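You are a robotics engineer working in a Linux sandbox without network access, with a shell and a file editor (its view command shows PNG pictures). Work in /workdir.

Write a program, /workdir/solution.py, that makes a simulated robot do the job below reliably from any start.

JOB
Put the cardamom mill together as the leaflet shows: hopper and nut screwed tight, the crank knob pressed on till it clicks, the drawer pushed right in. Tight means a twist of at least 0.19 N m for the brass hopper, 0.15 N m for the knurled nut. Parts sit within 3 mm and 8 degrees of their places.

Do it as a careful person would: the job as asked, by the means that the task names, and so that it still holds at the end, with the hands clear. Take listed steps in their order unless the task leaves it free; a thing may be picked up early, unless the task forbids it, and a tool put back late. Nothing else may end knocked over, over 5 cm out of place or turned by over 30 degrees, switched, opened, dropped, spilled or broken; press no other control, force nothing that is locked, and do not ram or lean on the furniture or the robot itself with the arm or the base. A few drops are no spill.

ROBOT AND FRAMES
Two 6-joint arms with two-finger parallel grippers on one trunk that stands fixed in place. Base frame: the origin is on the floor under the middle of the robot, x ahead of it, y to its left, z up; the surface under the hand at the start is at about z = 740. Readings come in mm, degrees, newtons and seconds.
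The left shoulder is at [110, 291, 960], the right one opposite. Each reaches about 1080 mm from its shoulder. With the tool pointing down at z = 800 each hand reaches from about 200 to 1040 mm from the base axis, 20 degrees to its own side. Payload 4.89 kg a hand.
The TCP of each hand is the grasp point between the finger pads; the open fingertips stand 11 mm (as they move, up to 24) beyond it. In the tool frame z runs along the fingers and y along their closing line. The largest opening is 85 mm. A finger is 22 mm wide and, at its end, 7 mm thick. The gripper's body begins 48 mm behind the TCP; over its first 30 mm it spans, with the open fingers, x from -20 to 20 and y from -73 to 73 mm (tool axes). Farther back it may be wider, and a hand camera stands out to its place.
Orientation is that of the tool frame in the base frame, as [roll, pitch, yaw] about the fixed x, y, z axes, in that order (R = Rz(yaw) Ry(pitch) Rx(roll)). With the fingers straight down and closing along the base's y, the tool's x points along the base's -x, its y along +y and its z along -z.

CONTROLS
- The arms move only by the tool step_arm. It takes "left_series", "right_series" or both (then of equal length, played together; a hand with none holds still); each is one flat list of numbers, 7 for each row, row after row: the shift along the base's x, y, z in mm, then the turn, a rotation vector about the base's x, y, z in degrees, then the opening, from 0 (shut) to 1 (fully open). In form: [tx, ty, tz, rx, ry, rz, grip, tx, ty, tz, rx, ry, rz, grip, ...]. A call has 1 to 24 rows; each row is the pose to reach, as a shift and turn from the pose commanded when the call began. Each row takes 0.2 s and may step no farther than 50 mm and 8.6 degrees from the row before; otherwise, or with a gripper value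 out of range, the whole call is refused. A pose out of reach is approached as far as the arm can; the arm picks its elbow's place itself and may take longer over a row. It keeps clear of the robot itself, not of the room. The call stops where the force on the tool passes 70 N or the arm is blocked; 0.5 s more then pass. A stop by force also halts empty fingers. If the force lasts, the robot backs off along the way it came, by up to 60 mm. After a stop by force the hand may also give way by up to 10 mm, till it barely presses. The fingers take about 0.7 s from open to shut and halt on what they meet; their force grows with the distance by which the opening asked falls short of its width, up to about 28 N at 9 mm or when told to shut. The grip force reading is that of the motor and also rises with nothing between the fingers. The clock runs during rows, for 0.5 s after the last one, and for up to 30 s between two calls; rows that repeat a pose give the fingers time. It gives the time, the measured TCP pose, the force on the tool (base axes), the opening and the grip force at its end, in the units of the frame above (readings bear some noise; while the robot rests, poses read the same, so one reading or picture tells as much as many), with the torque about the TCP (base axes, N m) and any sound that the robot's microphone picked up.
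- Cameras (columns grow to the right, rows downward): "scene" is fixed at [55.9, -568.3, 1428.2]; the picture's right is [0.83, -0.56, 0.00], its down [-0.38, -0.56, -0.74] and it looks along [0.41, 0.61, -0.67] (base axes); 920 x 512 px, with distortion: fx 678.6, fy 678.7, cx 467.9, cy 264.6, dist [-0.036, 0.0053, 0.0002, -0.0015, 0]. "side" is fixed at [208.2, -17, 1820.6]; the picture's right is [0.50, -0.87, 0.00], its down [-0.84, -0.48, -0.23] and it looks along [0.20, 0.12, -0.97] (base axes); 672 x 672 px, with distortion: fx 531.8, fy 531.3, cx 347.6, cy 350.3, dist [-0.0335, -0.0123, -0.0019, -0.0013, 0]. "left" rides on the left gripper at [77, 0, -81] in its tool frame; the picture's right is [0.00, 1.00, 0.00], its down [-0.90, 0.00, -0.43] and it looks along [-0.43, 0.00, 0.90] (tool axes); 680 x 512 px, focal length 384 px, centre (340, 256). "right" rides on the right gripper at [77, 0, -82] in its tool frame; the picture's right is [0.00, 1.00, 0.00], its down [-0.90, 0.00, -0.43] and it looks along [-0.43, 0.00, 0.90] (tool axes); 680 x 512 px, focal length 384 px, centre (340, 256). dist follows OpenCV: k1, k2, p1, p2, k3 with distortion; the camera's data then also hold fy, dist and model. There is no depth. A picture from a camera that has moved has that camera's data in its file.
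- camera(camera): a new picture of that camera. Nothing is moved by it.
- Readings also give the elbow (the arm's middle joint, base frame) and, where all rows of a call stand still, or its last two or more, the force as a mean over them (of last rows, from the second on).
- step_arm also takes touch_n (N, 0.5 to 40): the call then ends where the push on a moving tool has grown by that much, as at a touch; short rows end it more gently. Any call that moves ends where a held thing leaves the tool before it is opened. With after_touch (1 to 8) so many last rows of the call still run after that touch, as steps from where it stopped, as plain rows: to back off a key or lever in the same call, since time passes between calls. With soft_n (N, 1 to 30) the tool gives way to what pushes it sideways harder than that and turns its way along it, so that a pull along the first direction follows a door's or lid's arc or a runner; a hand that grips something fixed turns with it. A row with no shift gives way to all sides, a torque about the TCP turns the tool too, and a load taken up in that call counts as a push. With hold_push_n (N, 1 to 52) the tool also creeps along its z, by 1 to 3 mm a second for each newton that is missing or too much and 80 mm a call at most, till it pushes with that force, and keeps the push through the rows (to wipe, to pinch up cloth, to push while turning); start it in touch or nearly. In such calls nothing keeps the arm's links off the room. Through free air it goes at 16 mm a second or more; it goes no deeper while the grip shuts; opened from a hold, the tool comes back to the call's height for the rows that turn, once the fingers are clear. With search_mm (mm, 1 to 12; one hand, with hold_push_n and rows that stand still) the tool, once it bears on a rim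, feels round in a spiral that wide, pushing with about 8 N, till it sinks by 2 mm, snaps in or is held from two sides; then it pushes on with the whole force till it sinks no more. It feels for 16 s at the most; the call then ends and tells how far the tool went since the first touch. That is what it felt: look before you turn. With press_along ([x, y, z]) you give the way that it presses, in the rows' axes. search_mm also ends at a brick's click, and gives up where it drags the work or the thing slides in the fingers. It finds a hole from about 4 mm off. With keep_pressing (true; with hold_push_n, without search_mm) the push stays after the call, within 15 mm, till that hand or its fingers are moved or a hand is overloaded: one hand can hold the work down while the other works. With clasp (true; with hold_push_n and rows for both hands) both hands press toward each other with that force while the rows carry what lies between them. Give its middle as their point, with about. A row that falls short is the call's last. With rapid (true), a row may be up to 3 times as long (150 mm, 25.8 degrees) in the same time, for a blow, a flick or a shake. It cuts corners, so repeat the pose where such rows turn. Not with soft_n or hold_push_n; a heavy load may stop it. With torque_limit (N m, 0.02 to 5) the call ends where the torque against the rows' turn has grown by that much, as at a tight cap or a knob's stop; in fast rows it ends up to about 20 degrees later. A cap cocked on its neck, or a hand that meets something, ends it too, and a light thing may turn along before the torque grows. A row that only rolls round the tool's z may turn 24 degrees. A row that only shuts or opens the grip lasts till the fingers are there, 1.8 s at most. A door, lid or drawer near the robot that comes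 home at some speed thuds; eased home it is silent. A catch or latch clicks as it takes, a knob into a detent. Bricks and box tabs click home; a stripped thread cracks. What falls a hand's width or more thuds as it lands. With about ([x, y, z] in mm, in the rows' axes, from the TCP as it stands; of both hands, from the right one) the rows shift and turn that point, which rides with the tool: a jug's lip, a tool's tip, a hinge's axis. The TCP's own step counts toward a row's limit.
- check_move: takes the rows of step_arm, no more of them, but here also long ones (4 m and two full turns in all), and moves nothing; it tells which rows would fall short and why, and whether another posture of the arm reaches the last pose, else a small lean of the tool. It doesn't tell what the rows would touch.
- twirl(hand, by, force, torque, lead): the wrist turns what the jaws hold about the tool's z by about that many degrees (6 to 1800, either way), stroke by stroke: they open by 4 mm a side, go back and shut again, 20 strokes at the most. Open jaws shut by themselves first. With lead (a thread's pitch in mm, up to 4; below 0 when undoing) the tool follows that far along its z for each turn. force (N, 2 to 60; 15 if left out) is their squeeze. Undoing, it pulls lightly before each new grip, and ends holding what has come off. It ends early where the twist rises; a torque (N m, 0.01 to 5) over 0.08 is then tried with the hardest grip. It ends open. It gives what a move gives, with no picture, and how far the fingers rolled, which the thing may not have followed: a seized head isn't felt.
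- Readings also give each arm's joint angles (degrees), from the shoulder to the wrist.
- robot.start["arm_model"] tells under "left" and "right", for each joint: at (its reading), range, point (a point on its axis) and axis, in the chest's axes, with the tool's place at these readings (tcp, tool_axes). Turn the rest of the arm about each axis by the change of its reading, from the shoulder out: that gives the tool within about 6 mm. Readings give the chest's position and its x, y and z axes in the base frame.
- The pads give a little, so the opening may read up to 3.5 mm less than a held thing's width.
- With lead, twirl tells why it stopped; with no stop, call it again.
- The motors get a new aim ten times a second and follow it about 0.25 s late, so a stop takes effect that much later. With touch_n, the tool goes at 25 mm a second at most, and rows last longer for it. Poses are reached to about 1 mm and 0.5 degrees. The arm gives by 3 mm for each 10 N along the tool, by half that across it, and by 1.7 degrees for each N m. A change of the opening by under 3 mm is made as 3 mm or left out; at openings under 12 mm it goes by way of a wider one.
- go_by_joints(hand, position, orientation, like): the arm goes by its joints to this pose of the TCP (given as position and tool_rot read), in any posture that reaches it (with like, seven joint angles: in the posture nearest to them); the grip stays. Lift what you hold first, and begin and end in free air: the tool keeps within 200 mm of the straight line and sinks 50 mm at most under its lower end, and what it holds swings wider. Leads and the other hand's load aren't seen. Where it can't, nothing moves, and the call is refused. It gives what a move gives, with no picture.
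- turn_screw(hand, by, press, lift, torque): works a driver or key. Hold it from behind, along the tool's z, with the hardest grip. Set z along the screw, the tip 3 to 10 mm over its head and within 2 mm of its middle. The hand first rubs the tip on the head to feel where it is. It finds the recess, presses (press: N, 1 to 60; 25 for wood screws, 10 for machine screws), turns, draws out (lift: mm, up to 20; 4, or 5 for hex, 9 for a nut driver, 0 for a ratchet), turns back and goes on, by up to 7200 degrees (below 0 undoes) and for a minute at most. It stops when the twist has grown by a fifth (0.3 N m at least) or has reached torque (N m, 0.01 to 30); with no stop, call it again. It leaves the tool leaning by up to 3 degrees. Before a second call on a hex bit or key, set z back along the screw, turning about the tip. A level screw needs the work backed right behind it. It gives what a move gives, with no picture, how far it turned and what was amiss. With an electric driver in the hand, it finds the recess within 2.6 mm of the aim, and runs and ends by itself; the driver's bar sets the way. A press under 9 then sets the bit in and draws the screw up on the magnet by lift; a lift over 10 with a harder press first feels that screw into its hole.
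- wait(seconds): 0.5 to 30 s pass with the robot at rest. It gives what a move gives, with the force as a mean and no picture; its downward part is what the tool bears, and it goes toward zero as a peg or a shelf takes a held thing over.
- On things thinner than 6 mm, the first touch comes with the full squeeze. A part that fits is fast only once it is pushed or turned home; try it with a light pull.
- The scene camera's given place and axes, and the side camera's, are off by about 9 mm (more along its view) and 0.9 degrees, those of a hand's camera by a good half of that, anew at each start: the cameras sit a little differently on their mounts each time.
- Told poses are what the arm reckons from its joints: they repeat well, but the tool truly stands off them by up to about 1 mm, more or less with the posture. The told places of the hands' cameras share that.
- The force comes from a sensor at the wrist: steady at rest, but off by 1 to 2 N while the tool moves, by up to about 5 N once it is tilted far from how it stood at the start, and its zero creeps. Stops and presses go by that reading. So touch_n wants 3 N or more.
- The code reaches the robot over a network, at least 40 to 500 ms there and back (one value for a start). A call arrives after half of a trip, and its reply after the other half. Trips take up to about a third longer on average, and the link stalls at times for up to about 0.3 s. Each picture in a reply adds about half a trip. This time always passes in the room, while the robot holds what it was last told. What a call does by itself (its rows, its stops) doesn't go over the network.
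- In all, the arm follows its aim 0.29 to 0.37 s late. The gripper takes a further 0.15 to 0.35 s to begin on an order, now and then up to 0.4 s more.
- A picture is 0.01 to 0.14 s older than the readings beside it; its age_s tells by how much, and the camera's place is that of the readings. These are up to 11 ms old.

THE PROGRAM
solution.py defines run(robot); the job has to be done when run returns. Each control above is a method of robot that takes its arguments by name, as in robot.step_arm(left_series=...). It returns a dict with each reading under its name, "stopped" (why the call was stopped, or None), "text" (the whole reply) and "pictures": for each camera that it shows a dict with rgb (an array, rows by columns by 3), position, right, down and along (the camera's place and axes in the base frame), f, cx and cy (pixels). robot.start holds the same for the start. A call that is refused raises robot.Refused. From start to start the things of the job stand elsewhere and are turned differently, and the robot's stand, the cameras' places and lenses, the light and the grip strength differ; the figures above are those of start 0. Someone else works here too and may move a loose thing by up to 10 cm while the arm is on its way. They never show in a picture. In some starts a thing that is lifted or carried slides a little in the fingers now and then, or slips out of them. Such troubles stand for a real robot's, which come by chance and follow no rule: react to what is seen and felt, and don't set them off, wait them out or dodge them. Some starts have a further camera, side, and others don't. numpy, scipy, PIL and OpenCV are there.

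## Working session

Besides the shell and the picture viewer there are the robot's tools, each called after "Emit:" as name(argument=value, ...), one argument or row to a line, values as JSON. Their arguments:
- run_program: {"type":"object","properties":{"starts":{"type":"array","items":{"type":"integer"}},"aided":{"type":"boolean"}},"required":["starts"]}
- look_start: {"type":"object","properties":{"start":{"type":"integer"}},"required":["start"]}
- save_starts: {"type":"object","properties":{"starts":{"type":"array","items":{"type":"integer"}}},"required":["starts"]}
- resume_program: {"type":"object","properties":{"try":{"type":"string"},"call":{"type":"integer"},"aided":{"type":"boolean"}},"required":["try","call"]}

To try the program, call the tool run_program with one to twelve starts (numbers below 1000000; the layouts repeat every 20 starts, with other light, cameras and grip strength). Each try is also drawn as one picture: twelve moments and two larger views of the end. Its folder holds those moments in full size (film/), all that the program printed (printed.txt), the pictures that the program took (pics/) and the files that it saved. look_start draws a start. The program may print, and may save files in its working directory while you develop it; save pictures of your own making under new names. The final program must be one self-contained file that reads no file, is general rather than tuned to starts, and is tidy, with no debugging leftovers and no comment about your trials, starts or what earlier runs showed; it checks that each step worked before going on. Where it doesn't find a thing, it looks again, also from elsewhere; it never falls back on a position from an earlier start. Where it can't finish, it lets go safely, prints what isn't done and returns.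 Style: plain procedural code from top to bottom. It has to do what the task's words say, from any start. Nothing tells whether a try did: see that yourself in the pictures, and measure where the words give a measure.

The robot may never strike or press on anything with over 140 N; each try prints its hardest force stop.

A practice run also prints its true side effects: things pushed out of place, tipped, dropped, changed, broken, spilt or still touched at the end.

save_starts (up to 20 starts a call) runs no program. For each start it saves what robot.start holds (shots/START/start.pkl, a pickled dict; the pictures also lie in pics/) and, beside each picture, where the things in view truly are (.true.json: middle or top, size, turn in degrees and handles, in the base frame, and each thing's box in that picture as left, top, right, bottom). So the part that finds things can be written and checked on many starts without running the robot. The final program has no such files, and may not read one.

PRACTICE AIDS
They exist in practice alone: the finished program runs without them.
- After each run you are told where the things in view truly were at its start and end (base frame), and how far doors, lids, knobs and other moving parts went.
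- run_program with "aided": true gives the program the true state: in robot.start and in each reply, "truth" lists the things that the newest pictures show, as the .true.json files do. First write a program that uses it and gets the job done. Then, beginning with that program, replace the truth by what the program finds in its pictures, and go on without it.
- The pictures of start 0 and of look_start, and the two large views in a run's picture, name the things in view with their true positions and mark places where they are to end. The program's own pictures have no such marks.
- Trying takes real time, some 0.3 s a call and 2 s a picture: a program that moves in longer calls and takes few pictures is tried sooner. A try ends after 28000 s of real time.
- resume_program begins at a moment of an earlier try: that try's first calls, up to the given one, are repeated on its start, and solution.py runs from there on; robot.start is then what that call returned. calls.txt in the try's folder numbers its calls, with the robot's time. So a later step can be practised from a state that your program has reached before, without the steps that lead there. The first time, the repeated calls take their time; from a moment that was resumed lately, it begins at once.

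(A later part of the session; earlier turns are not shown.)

```bash
cd /workdir && cat src/i_job.py
```

```text
# ---------------------------------------------------------------- looking round

SURVEY = ((450, 240, 0, 25), (680, 240, 0, 25), (750, 130, 0, 0), (500, 40, -20, 0), (520, 140, 90, 0), (560, 380, -90, 0))
mounted = []


def note_cabinet(pose):
    """Notes the cabinet's pose; what is mounted goes with it."""
    change = pose @ inv(state.get("cabinet", pose))
    places.update({name: change @ state["mill"][name] for name in mounted})
    state["mill"].update({name: places[name] for name in mounted})
    places["cabinet"] = state["cabinet"] = pose


def note_part(name, pose):
    places[name] = state["mill"][name] = pose


def survey():
    """Looks over the whole table, from a little elsewhere each time, and finds what is not where it was."""
    stage('survey')  # DEV
    views, aside = [], np.sin(2.4 * state["surveys"])
    state["surveys"] += 1
    for hand in HANDS:
        use(hand)
        park(hand)
        set_grip(hand, 85)
        for x, y, yaw, lean in SURVEY:
            move(hand, pointing([x, (y + 30 * aside) * SIDE[hand], 1045], (yaw + 12 * aside) * SIDE[hand], lean))
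            views.append(look(hand))
        if hand not in state["grey"]:
            calibrate(hand, views[-len(SURVEY):])
    for name in [name for name in places if name in LOOKS and name not in mounted]:
        near = seeing(views, places[name], SHAPES[name])
        pose, score = fit(SHAPES[name], places[name], near, (1, 1, 1, 2, 2, 2), others=neighbours(name, places[name]))
        log('still', name, '%.2f' % score, '%.1f' % unlikeness(name, pose, near))  # DEV
        if score < 0.45 or norm((pose - places[name])[:3, 3]) > 5 or name in HOLDS and unlikeness(name, pose, near) > 3.5:
            for gone in [name] + mounted * (name == "cabinet"):
                del places[gone]
    layer = edge_layers(views)
    for name in LOOKS:
        if name in HOLDS and "leaflet" not in places:
            find_leaflet(room_points(views))
        if name not in places and name not in mounted:
            feet = [0] if name in FURNITURE else [0, 10, 18] + [76, 152] * (state["surveys"] > 2)
            pose = search(name, views, layer, np.add(feet, TABLE))
            if pose is not None and name == "cabinet":
                note_cabinet(pose)
            elif pose is not None:
                places[name] = pose
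    state["views"] = views


def need(*names):
    if any(name not in places for name in names):
        survey()
    for name in names:
        if name not in places:
            raise Trouble(f"the {name} isn't found")


def study(hand, anchor):
    """Two views, from left and right, of what the hand would hold at the anchor."""
    set_grip(hand, 85)
    views = []
    for side in (1, -1):
        options = [[shift(0, 0, up) @ anchor @ shift(x, side * y, -70)] for up in (0, 40, 90) for y in (45, 20) for x in (-40, -10, 20)]
        _, poses = easiest(options, [85], places, [hand])
        if poses:
            travel(hand, poses[0])
            views.append(look(hand))
    if not views:
        state["barred"].append((hand, anchor))
        raise Trouble("there is no room to look from")
    return views


def refit_cabinet(views):
    pose, score = fit(SHAPES["cabinet"], places["cabinet"], views, (1.5, 1.5, 0.15, 0.02, 0.02, 1), others=neighbours("cabinet", places["cabinet"]))
    log('cabinet', ps(pose), '%.2f' % score, 'moved', (inv(places["cabinet"]) @ pose)[:3, 3])  # DEV
    if score < 0.3:
        places["cabinet"] = shift(0, 0, 50) @ pose
        state["stale"] = True
        raise Trouble("the cabinet isn't where it was")
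    note_cabinet(pose)


def refit_held(hand, view):
    """Finds how the part lies in the fingers, where it may have slid."""
    name, held = state["held"][hand]
    own, pads = [dict(view, camera=state["mount"][hand])], apply(inv(held), Z * 15)
    pose, score = fit(SHAPES[name], held, own, (1.5, 0.7, 0.4, 1, 2, 3), pivot=pads)
    slides = [shift(x, 0, z + 15) @ turn(Y, angle) @ shift(0, 0, -15) @ held for x in (-4, 0, 4) for z in (0, 4) for angle in (-12, -6, 0, 6, 12)]
    slid, better = scan(name, slides, own, slack=(2, 0.5, 2, 1, 5, 5), pivot=pads)
    log('held', name, *(f"| {(p - held)[:3, 3]} {rotvec(p[:3, :3] @ held[:3, :3].T)} {s:.2f}" for p, s in ((pose, score), (slid, better))))  # DEV
    if max(score, better) < 0.3:
        raise Trouble(f"the {name} lies amiss in the fingers")
    state["held"][hand] = name, slid if better > score + 0.08 else pose


def find_shaft(views):
    """The shaft as it leans in its play. Its turn is noted."""
    upright = places["shaft"]
    options = dict(slack=(0.2, 0.2, 0.3, 2, 2, 3), pivot=Z * 10, others=neighbours("shaft", upright))
    leans = np.linspace(-1.6, 1.6, 5)
    pose, score = scan("shaft", [upright @ frame(Z * 10, rot([a, b, 0])) @ shift(0, 0, -10) for a in leans for b in leans], views, **options)
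    if "crank" not in mounted:
        spun, better = scan("shaft", [pose @ turn(Z, angle) for angle in range(-90, 90, 10)], views, **options)
        log('spin', ps(pose), '%.2f' % score, ps(spun), '%.2f' % better)  # DEV
        pose, score = (spun, better) if better > score + 0.04 else (pose, score)
        note_part("shaft", frame(upright[:3, 3], rot(Z * heading(pose[:3, 0]))))
    log('shaft tip', apply(inv(places["cabinet"]) @ pose, Z * 129.5), '%.1f %.2f' % (heading(pose[:3, 0]), score))  # DEV
    return pose if score > 0.25 else upright


def find_crank(views, sweep=12):
    """Notes how the crank points and droops."""
    level = frame(apply(places["cabinet"], Z * (SEATS["crank"] + 0.5)), rot(Z * heading(places["crank"][:3, 0])))
    poses = [level @ turn(Z, angle) @ place for angle in range(-sweep, sweep + 1, 4)
             for place in (np.eye(4), shift(2.5) @ turn(Y, 4), shift(2.5) @ turn(Y, 8), shift(0, 2.5), shift(0, -2.5))]
    pose, score = scan("crank", poses, views, slack=(2, 2, 0.7, 2, 3, 4), pivot=Z * 6, others=neighbours("crank", level))
    log('crank', ps(inv(places["cabinet"]) @ pose), 'heading %.1f %.2f' % (heading(pose[:3, 0]), score))  # DEV
    if score < 0.4 and sweep < 180:
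        return find_crank(views, 180)
    if score > 0.3:
        if "knob" in mounted:
            note_part("knob", pose @ inv(places["crank"]) @ places["knob"])
        note_part("crank", pose)
    return score


# ---------------------------------------------------------------- taking parts up and setting them down

# Heights over the cabinet's foot: where each part's underside ends up, and where its key (hexagon, lugs, square) first meets.
SEATS = {"shaft": 56, "cone burr": 76, "ring burr": 76, "hopper": 76, "bearing ring": 127.8, "lid": 141.8,
         "crank": 159.6, "washer": 171.4, "nut": 175.5, "knob": 165.3, "drawer": 12}
KEYS = {"cone burr": 160, "ring burr": 86.5, "crank": 171}
# How far above its seat a part stops until it is screwed or pressed home.
SHORT = {"hopper": 10, "nut": 6.3, "knob": 4}
# While the nut is screwed on, the crank points to the left hand, which steadies it.
CRANK_HEADING = 90
LANE = shift(0, -94, 14), shift(0, -52, 14)


def seats(name):
    """The poses in which the part may go onto the mill."""
    cabinet = places["cabinet"]
    if name == "drawer":
        return [cabinet @ LANE[1]]
    point = apply(places["crank"], [70, 0, 5.7]) if name == "knob" else apply(cabinet, Z * SEATS[name])
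    shaft = heading(places["shaft"][:3, 0]) if "shaft" in mounted else CRANK_HEADING
    yaws = {"shaft": CRANK_HEADING + np.array([0, 180]), "cone burr": shaft + np.arange(0, 360, 60),
            "ring burr": heading(cabinet[:3, 0]) + np.array([0, 180]), "bearing ring": heading(cabinet[:3, 0]) + np.array([0, 180]),
            "crank": [CRANK_HEADING + wrap(shaft - CRANK_HEADING, 90)]}
    return [frame(point, rot(Z * yaw)) for yaw in yaws.get(name, range(0, 360, 30))]


def entry(name, seat):
    """The height at which the part first meets the mill on its way down."""
    return seat[2, 3] + {"shaft": 20, "knob": 18}.get(name, 185.7 - SEATS[name])


def hover(name, seat, grip):
    """A tool pose short of the seat, from which the camera sees both the part and where it goes."""
    if name == "drawer":
        return seat @ inv(LANE[1]) @ LANE[0] @ shift(0, -4, 25) @ grip
    pose = shift(0, 0, entry(name, seat) + (24 if name == "shaft" else 14) - seat[2, 3]) @ seat @ grip
    aside = HOLDS[name][0][0] / 2 + 8 + 20 * norm(pose[:2, 2])
    return frame((16 * pose[:3, 1] - aside * unit(pose[:3, 0] * [1, 1, 0])) * [1, 1, 0]) @ pose


def fall(name, pose, width, maps):
    """How far above its seat the part has to be let go for the hand, which would end at this pose, to stay clear."""
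    return max(0.0, 0.5 - clearance(shift(0, 0, SHORT.get(name, 0) / 2) @ pose, width, maps))


def routes_to_mill(name, pose):
    options = seats(name)

    def goals(hand, grip, maps):
        for seat in options:
            drop = fall(name, seat @ grip["pose"], grip["width"], maps)
            if drop <= MOST_FALL.get(name, 0):
                poses = [shift(0, 0, drop + SHORT.get(name, 0) / 2) @ seat @ grip["pose"], hover(name, seat, grip["pose"])]
                roll = to_numbers(hand, poses[0])[5] if name in ("hopper", "nut") else 80
                yield strain(hand, poses, [grip["width"]], maps) + drop / 12 + ((roll - 80) / 60) ** 2, seat
    return routes(name, pose, grips(name, pose, MOST_LEAN.get(name, 20), 2), goals, ["right"] if name == "nut" else HANDS)


def choose_route(name):
    """Hand, grip and goal for the part, and whether that goal is on the mill or only a better place to take it from."""
    pose, tried = places[name], []
    for _, hand, grip, goal in routes_to_mill(name, pose)[:1]:
        return hand, grip, goal, True
    for _, hand, grip, goal in routes(name, pose, grips(name, pose, 70), resting(name, 0, pose[:3, 3])):
        if len(tried) < 10 and all(abs(goal - other).max() > (60 if name in ROUND else 0.8) for other in tried):
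            tried.append(goal)
            if routes_to_mill(name, goal):
                return hand, grip, goal, False
    if name in LYING and tilt(pose) > 45:
        for _, hand, grip, goal in routes(name, pose, grips(name, pose, 180), resting(name, LYING[name], pose[:3, 3] + 80 * X))[:1]:
            return hand, grip, goal, False
    del places[name]
    raise Trouble(f"there is no way to take the {name}")


def confirm(name, views, first):
    """Refits a loose part to close views, or gives it up as not being there."""
    pose = places.pop(name)
    options = dict(slack=(4, 4, 3, 10, 10, 10), others=neighbours(name, pose))
    if first:
        upright = frame(apply(pose, SHAPES[name]["middle"]), rot(Z * heading(pose[:3, 0]))) @ frame(-SHAPES[name]["middle"])
        pose = best_fit(SHAPES[name], [pose] + [upright] * (tilt(pose) < 30), views, **options)[0]
        pose, score = fit_turns(name, pose, views, **options)
    else:
        pose = fit(SHAPES[name], pose, views, spreads=(1.5, 1, 0.8, 0.8), **options)[0]
        score = fit(SHAPES[name], pose, views[-1:], (0.5, 0.5, 0.5, 1, 1, 1), (1, 0.8), options["others"])[1]
    log('close', name, ps(pose), '%.2f' % score, 'unlike %.1f' % unlikeness(name, pose, views))  # DEV
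    if score < 0.36:
        raise Trouble(f"the {name} isn't where it was")
    places[name] = pose


def take(hand, name, grip, views):
    width = grip["width"]
    set_grip(hand, width + SPARE)
    travel(hand, places[name] @ grip["pose"] @ BACK)
    confirm(name, views + [look(hand)], False)
    pose = places.pop(name)
    goal = pose @ grip["pose"]
    if feel(hand, goal, step=5, touch=6):
        log('touched', (inv(goal) @ tool(hand))[:3, 3])  # DEV
        move(hand, state["aim"][hand] @ shift(0, 0, -2))
    arrived = norm((tool(hand) - goal)[:3, 3]) < 4.5
    if arrived:
        set_grip(hand, 0)
    log('gripped', name, opening(hand), 'off', (inv(goal) @ tool(hand))[:3, 3], 'F', force(hand))  # DEV
    if not arrived or abs(opening(hand) - width) > min(7.5, width / 2):
        set_grip(hand, max(width, opening(hand)) + SPARE)
        move(hand, state["aim"][hand] @ BACK)
        raise Trouble(f"the grip on the {name} failed")
    state["held"][hand] = name, inv(tool(hand)) @ pose
    state["taken"] = grip, pose
    move(hand, shift(0, 0, 25) @ state["aim"][hand], step=10)


def release(hand):
    """Opens the fingers; gives the pose in which the part was let go."""
    name, held = state["held"].pop(hand)
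    pose = tool(hand) @ held
    set_grip(hand, opening(hand) + SPARE)
    return pose


def set_down(hand, goal):
    name, held = state["held"][hand]
    travel(hand, shift(0, 0, 35) @ goal @ inv(held))
    feel(hand, shift(0, 0, -3) @ goal @ inv(held), touch=4)
    places[name] = release(hand)
    move(hand, state["aim"][hand] @ BACK)


def fetch(name):
    """Takes the part in a grip that suits the mill, setting it down another way first if need be. Gives hand and seat."""
    for _ in range(4):
        need("cabinet", name)
        stage(name + ' pick')  # DEV
        hand, grip, _, _ = choose_route(name)
        use(hand)
        views = study(hand, places[name] @ grip["pose"])
        confirm(name, views, True)
        hand, grip, goal, direct = choose_route(name)
        log('route', name, hand, direct, 'pick', to_numbers(hand, places[name] @ grip['pose']), 'place', to_numbers(hand, goal @ grip['pose']), grip['cost'])  # DEV
        use(hand)
        take(hand, name, grip, views)
        if direct:
            return hand, goal
        set_down(hand, goal)
    raise Trouble(f"the {name} won't lie so that it can be mounted")


def let_go():
    """Sets down what a hand holds, on a free spot or else where it came from, and takes the hands out of the way."""
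    for hand in HANDS[::-1]:
        if hand in state["held"]:
            name, (grip, origin) = state["held"][hand][0], state["taken"]
            goals = [goal for rest in (0, LYING.get(name, 0)) for goal in resting(name, rest, origin[:3, 3])(hand, grip, room(places))]
            cost, goal = min(goals, key=lambda goal: goal[0], default=(np.inf, None))
            set_down(hand, goal if cost < np.inf else origin)
        park(hand)


# ---------------------------------------------------------------- putting parts on

SIDEWAYS = [(0, 0, 0), (1, 0, 0), (-1, 0, 0), (0, 1, 0), (0, -1, 0), (1, 1, 0), (-1, -1, 0), (1, -1, 0), (-1, 1, 0)]
TWISTS = [(0, 0, 0), (0, 0, 5), (0, 0, -5), *SIDEWAYS[1:5], (0, 0, 10), (0, 0, -10), (0, 0, 16), (0, 0, -16), (0, 0, 23), (0, 0, -23), (0, 0, 30)]


def lower(hand, name, seat, mouth):
    """Lowers the held part from over the mouth to its seat, trying to the sides where it sticks. Tells whether it got there."""
    grip, top = inv(state["held"][hand][1]), entry(name, seat)
    drop = min(fall(name, seat @ grip, state["taken"][0]["width"], room(places)), MOST_FALL.get(name, 0))
    goal = seat[2, 3] + SHORT.get(name, 0) + drop
    floor = goal if drop else goal - 4

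    def at(height, offset):
        way = np.clip((top - 6 - height) / 15, 0, 1)
        return frame([*(mouth + way * (seat[:2, 3] - mouth) + offset[:2]), height], rot(Z * offset[2]) @ seat[:3, :3]) @ grip
< truncated lines 309-316 >
...d))  # DEV
        if reached < goal + (1.7 if name == "nut" else 3):
            return True
        if reached < level - 3:
            keyed = abs(reached - places["cabinet"][2, 3] - KEYS.get(name, 0)) < 3
            level, base, tries = reached, offset, list(TWISTS if keyed else SIDEWAYS)
    if reached < min(top - 20, seat[2, 3] + MOST_FALL.get(name, 0)):
        return True
    move(hand, at(level + 8, offset), at(top + 14, offset), step=10)
    return False


def slide_in(hand):
    """Starts the held drawer into its opening. Tells whether it went in."""
    cabinet, grip = places["cabinet"], inv(state["held"][hand][1])
    for x, z, _ in SIDEWAYS[:7]:
        start, end = (cabinet @ shift(x, 0, z) @ place @ grip for place in LANE)
        move(hand, shift(0, 0, 4) @ start, start, step=10)
        feel(hand, end, touch=4)
        reached = (inv(cabinet) @ tool(hand) @ inv(grip))[:3, 3]
        log('slide', reached, 'F', force(hand))  # DEV
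        if reached[1] > -64:
            return True
        move(hand, start, step=10)
    return False


def put_on(name):
    """Brings the part to the mill and lowers or slides it into place; the hand still holds it then."""
    hand, seat = fetch(name)
    stage(name + ' put')  # DEV
    for _ in range(3):
        travel(hand, hover(name, seat, inv(state["held"][hand][1])))
        views = [look(hand)]
        refit_held(hand, views[0])
        refit_cabinet(views)
        if name == "knob":
            find_crank(views)
        elif name not in ("shaft", "drawer"):
            shaft = find_shaft(views)
        seat = max(seats(name), key=lambda other: other[:3, 0] @ seat[:3, 0])
        if name == "knob":
            mouth = apply(places["crank"], [70, 0, 23.5])[:2]
        elif name in ("shaft", "hopper", "drawer"):
            mouth = seat[:2, 3].copy()
        else:
            mouth = apply(shaft, Z * 129.5)[:2]
        if name in ("crank", "washer", "nut"):
            seat[:2, 3] = apply(shaft, Z * (SEATS[name] - SEATS["shaft"]))[:2]
        if slide_in(hand) if name == "drawer" else lower(hand, name, seat, mouth):
            mounted.append(name)
            note_part(name, frame(seat[:3, 3], rot(Z * heading((tool(hand) @ state["held"][hand][1])[:3, 0]))))
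            return hand
    raise Trouble(f"the {name} won't go on")


def inspect(hand, name):
    """Looks at the part on the mill. Gives how far it is from its seat, or None if it isn't there."""
    stage(name + ' inspect')  # DEV
    views = study(hand, state["aim"][hand])
    refit_cabinet(views)
    cabinet, pose, others = places["cabinet"], places[name], neighbours(name, places[name])
    if name in ("crank", "knob"):
        find_crank(views)
    if name == "drawer":
        seat, way, poses = cabinet @ shift(0, -4.5, 12), -cabinet[:3, 1], []
    elif name == "knob":
        seat, way = places["crank"] @ shift(70, 0, 5.7), Z
    else:
        seat, way = frame([*pose[:2, 3], cabinet[2, 3] + SEATS[name]], pose[:3, :3]), Z
    if name == "shaft":
        starts, most = [find_shaft(views)], 24
    elif name == "crank":
        starts, most = [places["crank"]], 28
    else:
        starts = [shift(x, y) @ seat for x, y in ((0, 0), (2, 0), (-2, 0), (0, 2), (0, -2))[:5 if name in ("washer", "nut") else 1]]
        most = 64 if name == "drawer" else entry(name, seat) - seat[2, 3] + 3
    pose, score = scan(name, [frame(way * far) @ start for start in starts for far in np.arange(0, most, 3.5)], views,
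                       slack=(1, 1, 2, 2, 2, 5) if name != "drawer" else (2, 2, 0.5, 1, 1, 2), others=others)
    far = (pose - seat)[:3, 3] @ way
    log('inspect', name, ps(inv(cabinet) @ pose), 'far %.1f score %.2f' % (far, score))  # DEV
    if score < 0.3:
        return None, pose
    return far, pose


def steady_crank():
    """Sets the left hand's fingers loosely on both sides of the crank, so that the shaft can't turn along."""
    def fork():
        crank = places["crank"]
        for lean in (60, 52, 45):
            pose = pointing(apply(crank, [62, 0, 4]), heading(crank[:3, 0]), lean) @ shift(0, 0, -23)
            if easiest([[pose, pose @ BACK]], [45], all_but("crank"), ["left"])[0]:
                return pose
        raise Trouble("the left hand can't get to the crank")

    set_grip("left", 45)
    travel("left", fork() @ BACK)
    find_crank([look("left")])
    feel("left", fork(), step=5, touch=6)
    set_grip("left", 18)


def upright_grips(name, height, turns=(0,)):
    """Options (see easiest) for a hand to stand straight over a part on the mill, the fingertips at this height on it."""
    point = apply(places[name], Z * height)
    return [[pointing(point, yaw + angle) for angle in turns] for yaw in range(0, 360, 20)]


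def tighten(hand, name):
    """Screws the hopper or the nut down. If no hand holds it yet, one takes it. Gives that hand."""
    stage(name + ' tighten')  # DEV
    width, _, heights, _ = HOLDS[name][0]
    if hand is None:
        hand, poses = easiest(upright_grips(name, heights[0] + 2 + finger_reach(width), (0, -80, -160)), [width + SPARE], all_but(name), HANDS[:1 + (name == "hopper")])
        use(hand)
        set_grip(hand, width + SPARE)
        travel(hand, shift(0, 0, 30) @ poses[0])
        feel(hand, poses[0], step=5, touch=6)
    state["held"].pop(hand, None)
    if name == "nut":
        steady_crank()
    set_grip(hand, 0)
    start = state["aim"][hand]
    play(hand, [start @ turn(Z, angle) for angle in np.arange(15, min(181, to_numbers(hand, start)[5] + 100), 15)], hold_push_n=5, torque_limit=0.12)
    squeeze, torque, lead = (30, 0.3, 4) if name == "hopper" else (20, 0.24, 1)
    for _ in range(2 if name == "hopper" else 6):
        stopped = call("twirl", hand=hand, by=720, force=squeeze, torque=torque, lead=lead)["stopped"]
        state["aim"][hand], state["grip"][hand] = tool(hand), opening(hand)
        log('twirl', (inv(places["cabinet"]) @ tool(hand))[:3, 3], to_numbers(hand, tool(hand))[3:], stopped, state["now"]["text"].splitlines()[-3:])  # DEV
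        if stopped:
            break
        move(hand, pointing([*start[:2, 3], tool(hand)[2, 3]], heading(-tool(hand)[:3, 0])))
    set_grip(hand, width + SPARE)
    if name == "nut":
        set_grip("left", 45)
        move("left", state["aim"]["left"] @ BACK)
        park("left")
    return hand, "torque" in (stopped or "")


def press_knob():
    """Presses the knob down with the shut fingertips until it clicks. Gives the hand."""
    stage('knob press')  # DEV
    hand, poses = easiest(upright_grips("knob", 34 + finger_reach(0) + 14), [0], places)
    use(hand)
    if opening(hand) > 3:
        travel(hand, shift(0, 0, 30) @ poses[0])
    set_grip(hand, 0)
    travel(hand, poses[0])
    rest = force(hand)[2]
    feel(hand, shift(0, 0, -22) @ poses[0], touch=4)
    for _ in range(16):
        if clicked() or force(hand)[2] - rest > 52:
            break
        play(hand, [shift(0, 0, -2.5) @ state["aim"][hand]] * 3)
    log('pressed', force(hand), state["heard"])  # DEV
    play(hand, [poses[0]] * 2 if norm((poses[0] - state["aim"][hand])[:3, 3]) < 48 else path(hand, state["aim"][hand], poses, 20))
    return hand


def clicked():
    return "snap" in state["heard"] or "click" in state["heard"]


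def pushes(cabinet, out):
    """Options (see easiest) for the shut fingers to push the drawer home from this far out."""
    options = []
    for lean in (10, 20, 0, 30):
        for sign in (-1, 1):
            yaw = heading(-sign * cabinet[:3, 1])
            options.append([pointing(apply(cabinet, [0, y, 25]), yaw, sign * lean) @ shift(0, 0, -finger_reach(0)) for y in (-out - 76, -72)])
    return options


def push_drawer():
    """Pushes the drawer in by its knob until it stops. Gives the hand."""
    stage('drawer push')  # DEV
    cabinet = places["cabinet"]
    hand, poses = easiest(pushes(cabinet, -(inv(cabinet) @ places["drawer"])[1, 3]), [0], all_but("drawer"))
    use(hand)
    travel(hand, shift(0, 0, 60) @ poses[0])
    set_grip(hand, 0)
    move(hand, poses[0], step=15)
    feel(hand, frame(cabinet[:3, 1] * 5) @ poses[1], touch=4)
    log('pushed', apply(inv(cabinet) @ tool(hand), Z * 24), force(hand))  # DEV
    move(hand, frame(cabinet[:3, 1] * -15) @ state["aim"][hand], step=10)
    move(hand, shift(0, 0, 50) @ state["aim"][hand])
    note_part("drawer", cabinet @ shift(0, -4.5, 12))
    return hand


def fit_part(name):
    """Puts the part on, makes it fast, and checks that it sits where it belongs."""
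    need("cabinet")
    hand, fast = None, True
    if name not in mounted:
        hand = put_on(name)
        state["heard"] = "" if name != "knob" else state["heard"]
    if name in ("hopper", "nut"):
        hand, fast = tighten(hand, name)
    else:
        if hand:
            release(hand)
        if name == "knob":
            hand, fast = hand if hand and clicked() else press_knob(), clicked()
        elif name == "drawer":
            hand = push_drawer()
        hand = hand or state["hand"]
    far, pose = inspect(hand, name)
    if far is None or (far > 2.5 and name not in (*SHORT, "drawer")):
        mounted.remove(name)
        del places[name]
        if far is not None:
            places[name] = pose
        raise Trouble(f"the {name} isn't on its seat")
    if name != "shaft":
        note_part(name, pose)
    if far > 2.2 or not fast:
        raise Trouble(f"the {name} isn't home yet")


def guide(options, width, things):
    """Grips at the first pose of the easiest option, goes through its other poses and lets go. Gives the hand."""
    hand, poses = easiest(options, [width, width + SPARE], things)
    use(hand)
    set_grip(hand, width + SPARE)
    travel(hand, shift(0, 0, 30) @ poses[0])
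    feel(hand, poses[0], step=5, touch=6)
    set_grip(hand, 0)
    move(hand, *poses[1:], step=8, degrees=5)
    set_grip(hand, width + SPARE)
    return hand


def point_crank():
    """Turns the crank, by its nut, to point as the leaflet shows."""
    stage('crank turn')  # DEV
    need("cabinet")
    for _ in range(4):
        angle = wrap(heading(places["cabinet"][:3, 0]) - heading(places["crank"][:3, 0]))
        log('crank off by %.1f' % angle)  # DEV
        if abs(angle) < 3:
            return
        hand = guide(upright_grips("nut", 5 + finger_reach(25.6), (0, angle / 2, angle)), 25.6, all_but("nut"))
        about = places["cabinet"] @ turn(Z, angle) @ inv(places["cabinet"])
        for name in ("crank", "knob"):
            note_part(name, about @ places[name])
        views = study(hand, state["aim"][hand])
        refit_cabinet(views)
        find_crank(views)
    raise Trouble("the crank won't point the right way")


def lane_is_free(cabinet):
    """Whether, with the cabinet standing so and the mill on it, a hand can slide the drawer in and push it home."""
    things, start = {**all_but(*HOLDS), "cabinet": cabinet, "hopper": cabinet @ shift(0, 0, 94)}, cabinet @ LANE[0]
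    slides = [[start @ grip["pose"], cabinet @ LANE[1] @ grip["pose"]] for grip in grips("drawer", start, 40, 1)]
    return (above(room(all_but(*HOLDS, "cabinet"))[2], apply(start, SHAPES["drawer"]["corners"])).min() > 1
            and easiest(slides, [56], things)[0] and easiest(pushes(cabinet, 52), [0], things)[0])


def place_for_cabinet():
    """The least change of the cabinet's pose that leaves the drawer a way in; None if it needs none, or none helps."""
    cabinet, heights = places["cabinet"], room(all_but("cabinet"))[8]
    if lane_is_free(cabinet):
        return None
    for back, angle in sorted(itertools.product((0, 20, 40), range(-96, 97, 12)), key=lambda change: change[0] + change[1] ** 2 / 12)[1:]:
        steps = [cabinet @ shift(0, back * part) @ turn(Z, angle * part) for part in (0.3, 0.65, 1)]
        if min(above(heights, apply(step, SHAPES["cabinet"]["corners"])).min() for step in steps) > -3:
            if lane_is_free(steps[-1]) and lane_is_free(steps[-1] @ shift(0, -4)):
                return steps[-1]
    return None


def ready_cabinet():
    """Finds the cabinet and its front, and shifts it a little if the drawer would have no way in."""
    for _ in range(3):
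        need("cabinet")
        stage('cabinet')  # DEV
        views = []
        for front in (places["cabinet"], places["cabinet"] @ turn(Z, 180)):
            options = [[pointing(apply(front, [0, -out, up]), heading(front[:3, 1]) + angle)]
                       for out, up in ((110, 150), (60, 170), (0, 200)) for angle in (0, -25, 25)]
            hand, poses = easiest(options, [85], places)
            if hand:
                use(hand)
                set_grip(hand, 85)
                travel(hand, poses[0])
                views.append(look(hand))
        refit_cabinet(views)
        cabinet = fit_turns("cabinet", places["cabinet"], views + state["views"], slack=(1, 1, 1, 0.02, 0.02, 1))[0]
        cabinet = fit(SHAPES["cabinet"], cabinet, views, (1, 1, 1, 0.02, 0.02, 1))[0]
        log('cabinet', ps(cabinet))  # DEV
        note_cabinet(cabinet)
        goal = place_for_cabinet()
        if goal is None:
            return
        log('shift cabinet by', ps(inv(cabinet) @ goal))  # DEV
        collar = [pointing(Z * (78 + finger_reach(48.6)), yaw) for yaw in (0, 180, 30, 210, -30, 150)]
        guide([[cabinet @ grip, shift(0, 0, 4) @ cabinet @ grip, shift(0, 0, 4) @ goal @ grip, goal @ grip] for grip in collar],
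              48.6, all_but("cabinet"))
        note_cabinet(goal)
        state["views"] = []


# ---------------------------------------------------------------- the job

def run(robot):
    state.update(robot=robot, now=dict(robot.start), held={}, grey={}, mill={}, barred=[], heard="", hand="right", surveys=0,
                 grip=dict.fromkeys(HANDS, 85.0), mount=dict.fromkeys(HANDS, NOMINAL_MOUNT))
    state["aim"] = {hand: tool(hand) for hand in HANDS}
    steps = ["cabinet", *list(SEATS)[:-1], "crank's direction", "drawer"]
    steps = dev_steps(steps)  # DEV
    failures = 0
    while steps and failures < 8:
        try:
            if failures:
                let_go()
            if state.pop("stale", False):
                survey()
            if steps[0] == "cabinet":
                ready_cabinet()
            elif steps[0] in SEATS:
                fit_part(steps[0])
            else:
                point_crank()
            steps, failures = steps[1:], 0
            dev_done(steps)  # DEV
        except (Trouble, robot.Refused) as trouble:
            print(f"{steps[0]}: {trouble}")
            log('TROUBLE', steps[0], trouble)  # DEV
            failures += 1
            failures += dev_fail()  # DEV
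    for _ in range(3):
        try:
            let_go()
            break
        except (Trouble, robot.Refused) as trouble:
            print(f"letting go: {trouble}")
    print("Not done: " + ", ".join(steps) if steps else "The mill is put together.")
```

```bash
cd /workdir && sed -n 300,322p src/i_job.py; cat src/a_geom.py src/b_shape.py src/c_models.py src/d_fit.py
```

```text
    """Lowers the held part from over the mouth to its seat, trying to the sides where it sticks. Tells whether it got there."""
    grip, top = inv(state["held"][hand][1]), entry(name, seat)
    drop = min(fall(name, seat @ grip, state["taken"][0]["width"], room(places)), MOST_FALL.get(name, 0))
    goal = seat[2, 3] + SHORT.get(name, 0) + drop
    floor = goal if drop else goal - 4

    def at(height, offset):
        way = np.clip((top - 6 - height) / 15, 0, 1)
        return frame([*(mouth + way * (seat[:2, 3] - mouth) + offset[:2]), height], rot(Z * offset[2]) @ seat[:3, :3]) @ grip

    level, base, offset, tries = top, np.zeros(3), np.zeros(3), list(SIDEWAYS)
    while tries:
        last, offset = offset, base + tries.pop(0)
        move(hand, at(level + 8, last), at(level + 8, offset), at(level + 3, offset), step=10)
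        feel(hand, *(at(height, offset) for height in np.arange(level, floor, -2.4)), at(floor, offset))
        reached = (tool(hand) @ inv(grip))[2, 3]
        log('peck', name, offset, 'z %.1f' % (reached - places["cabinet"][2, 3]), 'goal %.1f' % (goal - places["cabinet"][2, 3]), 'F', force(hand))  # DEV
        if reached < goal + (1.7 if name == "nut" else 3):
            return True
        if reached < level - 3:
            keyed = abs(reached - places["cabinet"][2, 3] - KEYS.get(name, 0)) < 3
            level, base, tries = reached, offset, list(TWISTS if keyed else SIDEWAYS)
    if reached < min(top - 20, seat[2, 3] + MOST_FALL.get(name, 0)):
# ---------------------------------------------------------------- geometry

X, Y, Z = np.eye(3)
DOWN = np.diag([-1.0, 1.0, -1.0])


def rot(vector):
    return Rotation.from_rotvec(vector, degrees=True).as_matrix()


def rotvec(R):
    return Rotation.from_matrix(R).as_rotvec(degrees=True)


def norm(v):
    return np.linalg.norm(v, axis=-1)


def unit(v):
    v = np.asarray(v, float)
    return v / np.maximum(norm(v), 1e-9)[..., None]


def frame(p=(0, 0, 0), R=np.eye(3)):
    T = np.eye(4)
    T[:3, :3], T[:3, 3] = R, p
    return T


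def shift(x=0.0, y=0.0, z=0.0):
    return frame([x, y, z])


def turn(axis, degrees):
    return frame(R=rot(axis * degrees))


def inv(T):
    return frame(-T[:3, :3].T @ T[:3, 3], T[:3, :3].T)


def apply(T, points):
    return np.asarray(points) @ T[:3, :3].T + T[:3, 3]


def swing(a, b):
    """The shortest rotation vector that takes direction a to direction b."""
    c = np.cross(a, b)
    return unit(c) * np.degrees(np.arctan2(norm(c), a @ b))


def heading(v):
    return float(np.degrees(np.arctan2(v[1], v[0])))


def wrap(degrees, period=360.0):
    return (degrees + period / 2) % period - period / 2


def tilt(T):
    return float(np.degrees(np.arccos(np.clip(T[2, 2], -1, 1))))
# ---------------------------------------------------------------- shapes

def lathe(profile, place=np.eye(4)):
    """A solid of revolution from a closed, anticlockwise (radius, height) outline."""
    profile = np.array(profile, float)
    low = profile[:, 1].min() - 1
    cells = np.round((profile - [0, low]) * 10).astype(np.int32)
    section = np.zeros((cells[:, 1].max() + 11, cells[:, 0].max() + 11), np.uint8)
    cv2.fillPoly(section, [cells], 1)
    both = np.hstack([section[:, ::-1], section])
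    depth = cv2.distanceTransform(both, cv2.DIST_L2, 3) - cv2.distanceTransform(1 - both, cv2.DIST_L2, 3)
    return dict(profile=profile, low=low, depth=depth[:, section.shape[1]:] / 10, place=place, hole=False)


def prism(outline, low, high, hole=False):
    """An upright solid, or a hole, from a convex, anticlockwise (x, y) outline."""
    return dict(outline=np.array(outline, float), low=low, high=high, hole=hole)


def box(x0, x1, y0, y1, z0, z1, hole=False):
    return prism([(x0, y0), (x1, y0), (x1, y1), (x0, y1)], z0, z1, hole)


def hexagon(flats, low, high, hole=False):
    angles = np.radians(np.arange(30, 390, 60))
    return prism(np.c_[np.cos(angles), np.sin(angles)] * flats / np.sqrt(3), low, high, hole)


def depth_in(solids, points):
    """About how far each point lies inside the solids; below 0 outside."""
    total = np.full(len(points), -9.0)
    for s in solids:
        if "profile" in s:
            p = apply(inv(s["place"]), points)
            rows, columns = s["depth"].shape
            i = np.clip(np.round((p[:, 2] - s["low"]) * 10), 0, rows - 1).astype(int)
            j = np.clip(np.round(np.hypot(p[:, 0], p[:, 1]) * 10), 0, columns - 1).astype(int)
            d = s["depth"][i, j]
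        else:
            inward = unit(np.roll(s["outline"], -1, 0) - s["outline"]) @ [[0, 1], [-1, 0]]
            d = (inward @ points[:, :2].T - (inward * s["outline"]).sum(1)[:, None]).min(0)
            d = np.minimum(d, np.minimum(points[:, 2] - s["low"], s["high"] - points[:, 2]))
        total = np.minimum(total, -d) if s["hole"] else np.maximum(total, d)
    return total


def stations(a, b, gap):
    n = max(1, round(norm(b - a) / gap))
    return a + (b - a) * ((np.arange(n) + 0.5) / n)[:, None]


def shape(solids, gap=1.5, lines=()):
    """Points along the lines and the sharp edges of the solids, and along their round sides for the outline."""
    def straight(a, b):
        points = stations(np.array(a), np.array(b), gap)
        return np.c_[points, np.tile(unit(np.subtract(b, a)), (len(points), 1))]

    edges, sides, rounds, hulls = [straight(a, b) for a, b in lines], [], [np.zeros((0, 12))], []
    for s in solids:
        curves = []
        if "profile" in s:
            outline, R, hull = s["profile"], s["place"][:3, :3], []
            for before, (r, z), after in zip(np.roll(outline, 1, 0), outline, np.roll(outline, -1, 0)):
                came, way = unit((r, z) - before), unit(after - (r, z))
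                a = np.linspace(0, 2 * np.pi, max(12, int(6.3 * r / gap)), endpoint=False)
                ring = np.c_[np.cos(a), np.sin(a), 0 * a]
                circle = np.c_[apply(s["place"], ring * r + Z * z), np.cross(Z, ring) @ R.T]
                hull.append(circle[:, :3])
                if r > 0 and came @ way < 0.75:
                    curves.append(circle)
                elif r > 0 and came[0] * way[1] > came[1] * way[0]:
                    rounds.append(np.hstack([circle, *((ring * d[1] - Z * d[0]) @ R.T for d in (came, way))]))
                if way[1] > 0.3:
                    sides += [[*apply(s["place"], Z * h), *R[:, 2], radius, *way]
                              for radius, h in stations(np.array([r, z]), after, gap)]
        else:
            hull = low, high = [np.c_[s["outline"], np.full(len(s["outline"]), z)] for z in (s["low"], s["high"])]
            curves = [straight(a, b) for a, b in [*zip(low, np.roll(low, 1, 0)), *zip(high, np.roll(high, 1, 0)), *zip(low, high)]]
        if not s["hole"]:
            hulls.append(np.vstack(hull))
        curves = np.vstack(curves)
        u = unit(np.cross(curves[:, 3:], [0.31, 0.52, 0.79]))
        v = np.cross(curves[:, 3:], u)
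        filled = sum((depth_in(solids, curves[:, :3] + 0.7 * (np.cos(a) * u + np.sin(a) * v)) > 0).astype(int)
                     for a in np.linspace(0, 2 * np.pi, 24, endpoint=False))
        edges.append(curves[(abs(filled - 12) > 1) & (filled > 2) & (filled < 21)])
    edges, rounds = np.vstack(edges), np.vstack(rounds)
    corners = np.vstack([edges[:, :3], rounds[:, :3], *hulls])
    low, high = corners.min(0), corners.max(0)
    probes = np.random.default_rng(0).uniform(low, high, (1500, 3))
    return dict(solids=solids, points=edges[:, :3], tangents=edges[:, 3:], sides=np.reshape(sides, (-1, 9)), rounds=rounds,
                hulls=hulls, corners=corners, inside=probes[depth_in(solids, probes) > 0.6][:150],
                middle=(low + high) / 2, reach=norm(high - low) / 2)


def outline_points(model, eye):
    """Edge and outline points, with their tangents, for an eye in the model's own frame."""
    centre, axis, (radius, outward, upward) = model["sides"][:, :3], model["sides"][:, 3:6], model["sides"][:, 6:].T
    along = ((eye - centre) * axis).sum(1)
    across = eye - centre - axis * along[:, None]
    cosine = (radius + outward / upward * along) / np.maximum(norm(across), 1e-6)
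    ok = abs(cosine) < 0.95
    sine = np.sqrt(1 - np.minimum(cosine ** 2, 1))
    rounds = model["rounds"]
    rim = ((eye - rounds[:, :3]) * rounds[:, 6:9]).sum(1) * ((eye - rounds[:, :3]) * rounds[:, 9:]).sum(1) < 0
    points, tangents = [model["points"], rounds[rim, :3]], [model["tangents"], rounds[rim, 3:6]]
    for sign in (1, -1):
        out = unit(across) * cosine[:, None] + sign * np.cross(axis, unit(across)) * sine[:, None]
        points.append((centre + out * radius[:, None])[ok])
        tangents.append((out * outward[:, None] + axis * upward[:, None])[ok])
    return np.vstack(points), np.vstack(tangents)


def hidden(model, pose, points, eye):
    """Which points the model, standing at pose, hides from the eye."""
    points, eye = apply(inv(pose), points), apply(inv(pose), eye)
    way = unit(eye - points)
    nearest = ((model["middle"] - points) * way).sum(1)
    near = norm(points + way * nearest[:, None] - model["middle"]) < model["reach"]
    start = np.maximum(nearest - model["reach"], 0.6)[near]
    steps = start[:, None] + np.linspace(0, 1, 36) ** 1.4 * (nearest[near] + model["reach"] - start)[:, None]
    probes = points[near, None] + way[near, None] * steps[..., None]
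    result = np.zeros(len(points), bool)
    result[near] = (depth_in(model["solids"], probes.reshape(-1, 3)) > 0.22).reshape(steps.shape).any(1)
    return result
def tube(inner, outer, low, high, place=np.eye(4)):
    return lathe([(inner, low), (outer, low), (outer, high), (inner, high)], place)


def peg(radius, low, high, place=np.eye(4)):
    return lathe([(0, low), (radius, low), (radius, high - 0.8), (radius - 0.8, high), (0, high)], place)


SHAPES = {
    "cabinet": shape([box(-65, 65, -75, 75, 0, 12), box(-46, 46, -45, 45, 12, 51), box(-50, 50, -50, 50, 51, 76),
                      box(-29, 29, -60, 36, 12, 51, hole=True), tube(20.3, 24.3, 76, 86),
                      box(-26, 26, -4.5, 4.5, 76, 88, hole=True), dict(tube(0, 4.3, 50, 77), hole=True)], 3),
    "shaft": shape([tube(0, 4, 0, 18), hexagon(10, 18, 103.6), box(-3.5, 3.5, -3.5, 3.5, 103.6, 114.6), peg(2.9, 114.6, 129.5)], 1.2),
    "cone burr": shape([lathe([(0, 0), (13.2, 0), (13.2, 3.7), (9.85, 14.7), (9.85, 26), (0, 26)]), hexagon(10.5, -1, 27, hole=True)], 1),
    "ring burr": shape([tube(14.5, 19.4, 0, 22), box(18, 23.8, -3, 3, 0, 22), box(-23.8, -18, -3, 3, 0, 22)]),
    "hopper": shape([lathe([(24.5, 0), (28.9, 0), (28.9, 20), (28.4, 22), (28.4, 58), (25.4, 58), (25.4, 26.2), (16.5, 26.2), (16.5, 22), (24.5, 22)])], 2),
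    "bearing ring": shape([lathe([(21, 0), (24.5, 0), (24.5, 6.2), (28.5, 6.2), (28.5, 14), (21, 14)]), tube(6.25, 10, 0, 14),
                           box(9, 23, -3, 3, 4.5, 14), box(-23, -9, -3, 3, 4.5, 14)], 2),
    "lid": shape([lathe([(6.5, 0), (28.4, 0), (28.4, 10), (7.7, 10), (6.5, 8.8)])], 2),
    "crank": shape([box(-9.9, 9.9, -9.9, 9.9, 0, 11.8), box(9.9, 77.8, -6.7, 6.7, 0.3, 5.7), peg(3.5, 5.7, 23.5, shift(70)),
                    box(-3.7, 3.7, -3.7, 3.7, -1, 13, hole=True)]),
    "washer": shape([tube(3.8, 10.9, 0, 4)], 1),
    "nut": shape([lathe([(3.4, 0), (9, 0), (9, 5), (12.8, 5), (12.8, 15), (4, 15), (3.4, 14.4)])], 1),
    "knob": shape([lathe([(3.5, 0), (11.2, 0), (11.2, 19), (14, 24.3), (14, 29.7), (12.8, 32), (10, 34), (0, 34), (0, 20), (3.5, 20)])], 1.2),
    "drawer": shape([box(-28, 28, -40, 40, 0, 35), box(-24, 24, -36.2, 36.2, 4, 36, hole=True),
                     lathe([(0, 0), (5, 0), (5, 9.2), (7.8, 9.2), (7.8, 18), (0, 18)], shift(0, -40, 20) @ turn(X, 90))], 2.5),
    "draining board": shape([box(-85, 85, -150, 150, 0, 10), box(-46.5, -38.5, -60, -20, 10, 18), box(20.5, 64.5, -111.5, -103.5, 10, 18),
                             box(20.5, 64.5, -61.5, -53.5, 10, 18), tube(6.5, 13.5, 10, 27, shift(-42.5, 110))], 4),
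    "bamboo board": shape([box(-95, 95, -150, 150, 0, 10)], 4),
}
# ---------------------------------------------------------------- fitting a shape to pictures

def project(view, points):
    p = apply(inv(view["camera"]), points)
    return p[..., :2] / np.maximum(p[..., 2:], 1.0) * view["f"] + view["centre"]


def sample(image, pixels):
    pixels = pixels.astype(np.float32)
    return cv2.remap(image, pixels[..., 0], pixels[..., 1], cv2.INTER_CUBIC, borderMode=cv2.BORDER_REPLICATE)


def in_sight(view, points, others=()):
    """Which points lie in the picture and are hidden neither by the fingers nor by the other things."""
    height, width = view["fingers"].shape
    u, v = project(view, points).T
    ok = (u > 4) & (u < width - 5) & (v > 4) & (v < height - 5)
    distance = apply(inv(view["camera"]), points)[:, 2]
    ok[ok] = distance[ok] < view["fingers"][v[ok].astype(int), u[ok].astype(int)]
    for model, pose in others:
        ok[ok] = ~hidden(model, pose, points[ok], view["camera"][:3, 3])
    return ok


def visible_edges(model, pose, view, others=()):
    eye = view["camera"][:3, 3]
    points, tangents = outline_points(model, apply(inv(pose), eye))
    world = apply(pose, points)
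    ok = abs((unit(eye - world) * (tangents @ pose[:3, :3].T)).sum(1)) < 0.97
    ok[ok] = in_sight(view, world[ok], [(model, pose), *others])
    return points[ok], tangents[ok]


def nearest_edges(view, points, tangents, spread):
    """For each point: the edge's normal in the picture, the way to the best edge along it, and its clarity."""
    pixels = project(view, points)
    along = unit(project(view, points + 0.1 * tangents) - pixels)
    normal = along @ [[0, 1], [-1, 0]]
    steps = np.arange(-np.ceil(2 * spread + 1), np.ceil(2 * spread + 1) + 0.1, 0.5)
    line = pixels[:, None] + normal[:, None] * steps[:, None]
    strips = [sample(view["image"], line + k * along[:, None]) for k in (-2, -1, 0, 1, 2)]
    mean = sum(strips) / 5
    light = 2 * np.sqrt(np.maximum(mean.mean((1, 2)), 0) + 6)[:, None]
    slope = norm(mean[:, 2:] - mean[:, :-2]) / light
    lengthwise = norm(strips[4] + strips[3] - strips[1] - strips[0])[:, 2:-2] / 6 / light
    left, middle, right = slope[:, :-2], slope[:, 1:-1], slope[:, 2:]
    offset = steps[2:-2] + np.clip(0.25 * (left - right) / np.minimum(left - 2 * middle + right, -1e-9), -0.25, 0.25)
    clarity = middle ** 2 / (middle ** 2 + (2 * lengthwise) ** 2 + view["grain"] ** 2)
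    merit = ((middle >= left) & (middle > right)) * clarity * middle ** 0.4 * np.exp(-0.5 * (offset / spread) ** 2)
    best = np.arange(len(points)), merit.argmax(1)
    return normal, offset[best], clarity[best] * (merit[best] > 0)


def fit(model, pose, views, slack=(5, 5, 5, 10, 10, 10), spreads=(4, 3, 2, 1.5, 1, 1, 0.8, 0.8), others=(), prior=None, pivot=None):
    """Moves the model until its edges lie on those in the views. Slack is how far (mm, degrees) it may
    be from the prior pose. Gives the pose and the share of its visible edges that the views confirm."""
    prior = pose if prior is None else prior
    pivot = model["middle"] if pivot is None else pivot
    stiffness = 1 / np.array(slack, float) ** 2
    score, edges = 0.0, []
    for k, spread in enumerate(spreads):
        if k % 4 == 0:
            edges = [(view, *visible_edges(model, pose, view, others)) for view in views]
            edges = [e for e in edges if len(e[1]) > 5]
        if not edges:
            return pose, 0.0
        middle = apply(pose, pivot)
        rows, misses, clarities = [], [], []
        for view, points, tangents in edges:
            world = apply(pose, points)
            normal, offset, clarity = nearest_edges(view, world, tangents @ pose[:3, :3].T, spread)
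            p = apply(inv(view["camera"]), world)
            pull = np.c_[normal, -(normal * p[:, :2]).sum(1) / p[:, 2]] * (view["f"] / p[:, 2:])
            pull = pull @ view["camera"][:3, :3].T
            rows.append(np.c_[pull, np.radians(np.cross(world - middle, pull))])
            misses.append(offset)
            clarities.append(clarity)
        J, miss, clarity = np.vstack(rows), np.concatenate(misses), np.concatenate(clarities)
        drift = np.r_[middle - apply(prior, pivot), rotvec(pose[:3, :3] @ prior[:3, :3].T)]
        step = np.zeros(6)
        for _ in range(3):
            weight = clarity / (1 + ((miss - J @ step) / spread) ** 2) ** 2 / (spread ** 2 + 1)
            step = np.linalg.solve(J.T @ (J * weight[:, None]) + np.diag(stiffness + 1e-3),
                                   J.T @ (weight * miss) - stiffness * drift)
        pose = frame(middle + step[:3], rot(step[3:])) @ frame(-middle) @ pose
        score = float(np.mean(clarity * np.exp(-0.5 * ((miss - J @ step) / 0.7) ** 2)))
    return pose, score


def best_fit(model, poses, views, **options):
    return max((fit(model, pose, views, **options) for pose in poses), key=lambda result: result[1])


def finger_reach(opening):
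    """How far the fingertips stand beyond the TCP at this opening."""
    return float(np.interp(opening, [0, 20, 40, 60, 72, 85], [24, 23.6, 22, 18.6, 15.6, 11]))


def finger_depths(mount, f, centre, size, opening):
    """For each pixel of a hand's camera, the depth beyond which the fingers hide things."""
    depths = np.full(size, 1e4, np.float32)
    view = dict(camera=mount, f=f, centre=centre)
    tip, gap = finger_reach(opening), opening / 2
    for sign in (1, -1):
        for y0, y1, z0, z1, half in ((-0.5, 9, tip - 39, tip + 0.7, 11.7), (6, 15, tip - 39, tip - 6, 9),
                                     (2, 34, tip - 62, tip - 34, 15)):
            corners = [(x, sign * (gap + y), z) for x in (-half, half) for y in (y0, y1) for z in (z0, z1)]
            cv2.fillConvexPoly(depths, cv2.convexHull(np.round(project(view, corners)).astype(np.int32)), 0.0)
    return depths


def make_view(picture, hand, tool_pose, opening):
    image = cv2.GaussianBlur(picture["rgb"].astype(np.float32), (0, 0), 0.6)
    centre, mount = np.array([picture["cx"], picture["cy"]]) - 0.5, state["mount"][hand]
    return dict(picture=picture, image=image, f=picture["f"], centre=centre, tool=tool_pose, camera=tool_pose @ mount,
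                grain=2.5 * float(np.median(norm(np.diff(np.sqrt(image[::3] + 6), axis=1)))), grey=state["grey"].get(hand),
                fingers=finger_depths(mount, picture["f"], centre, image.shape[:2], opening))
```

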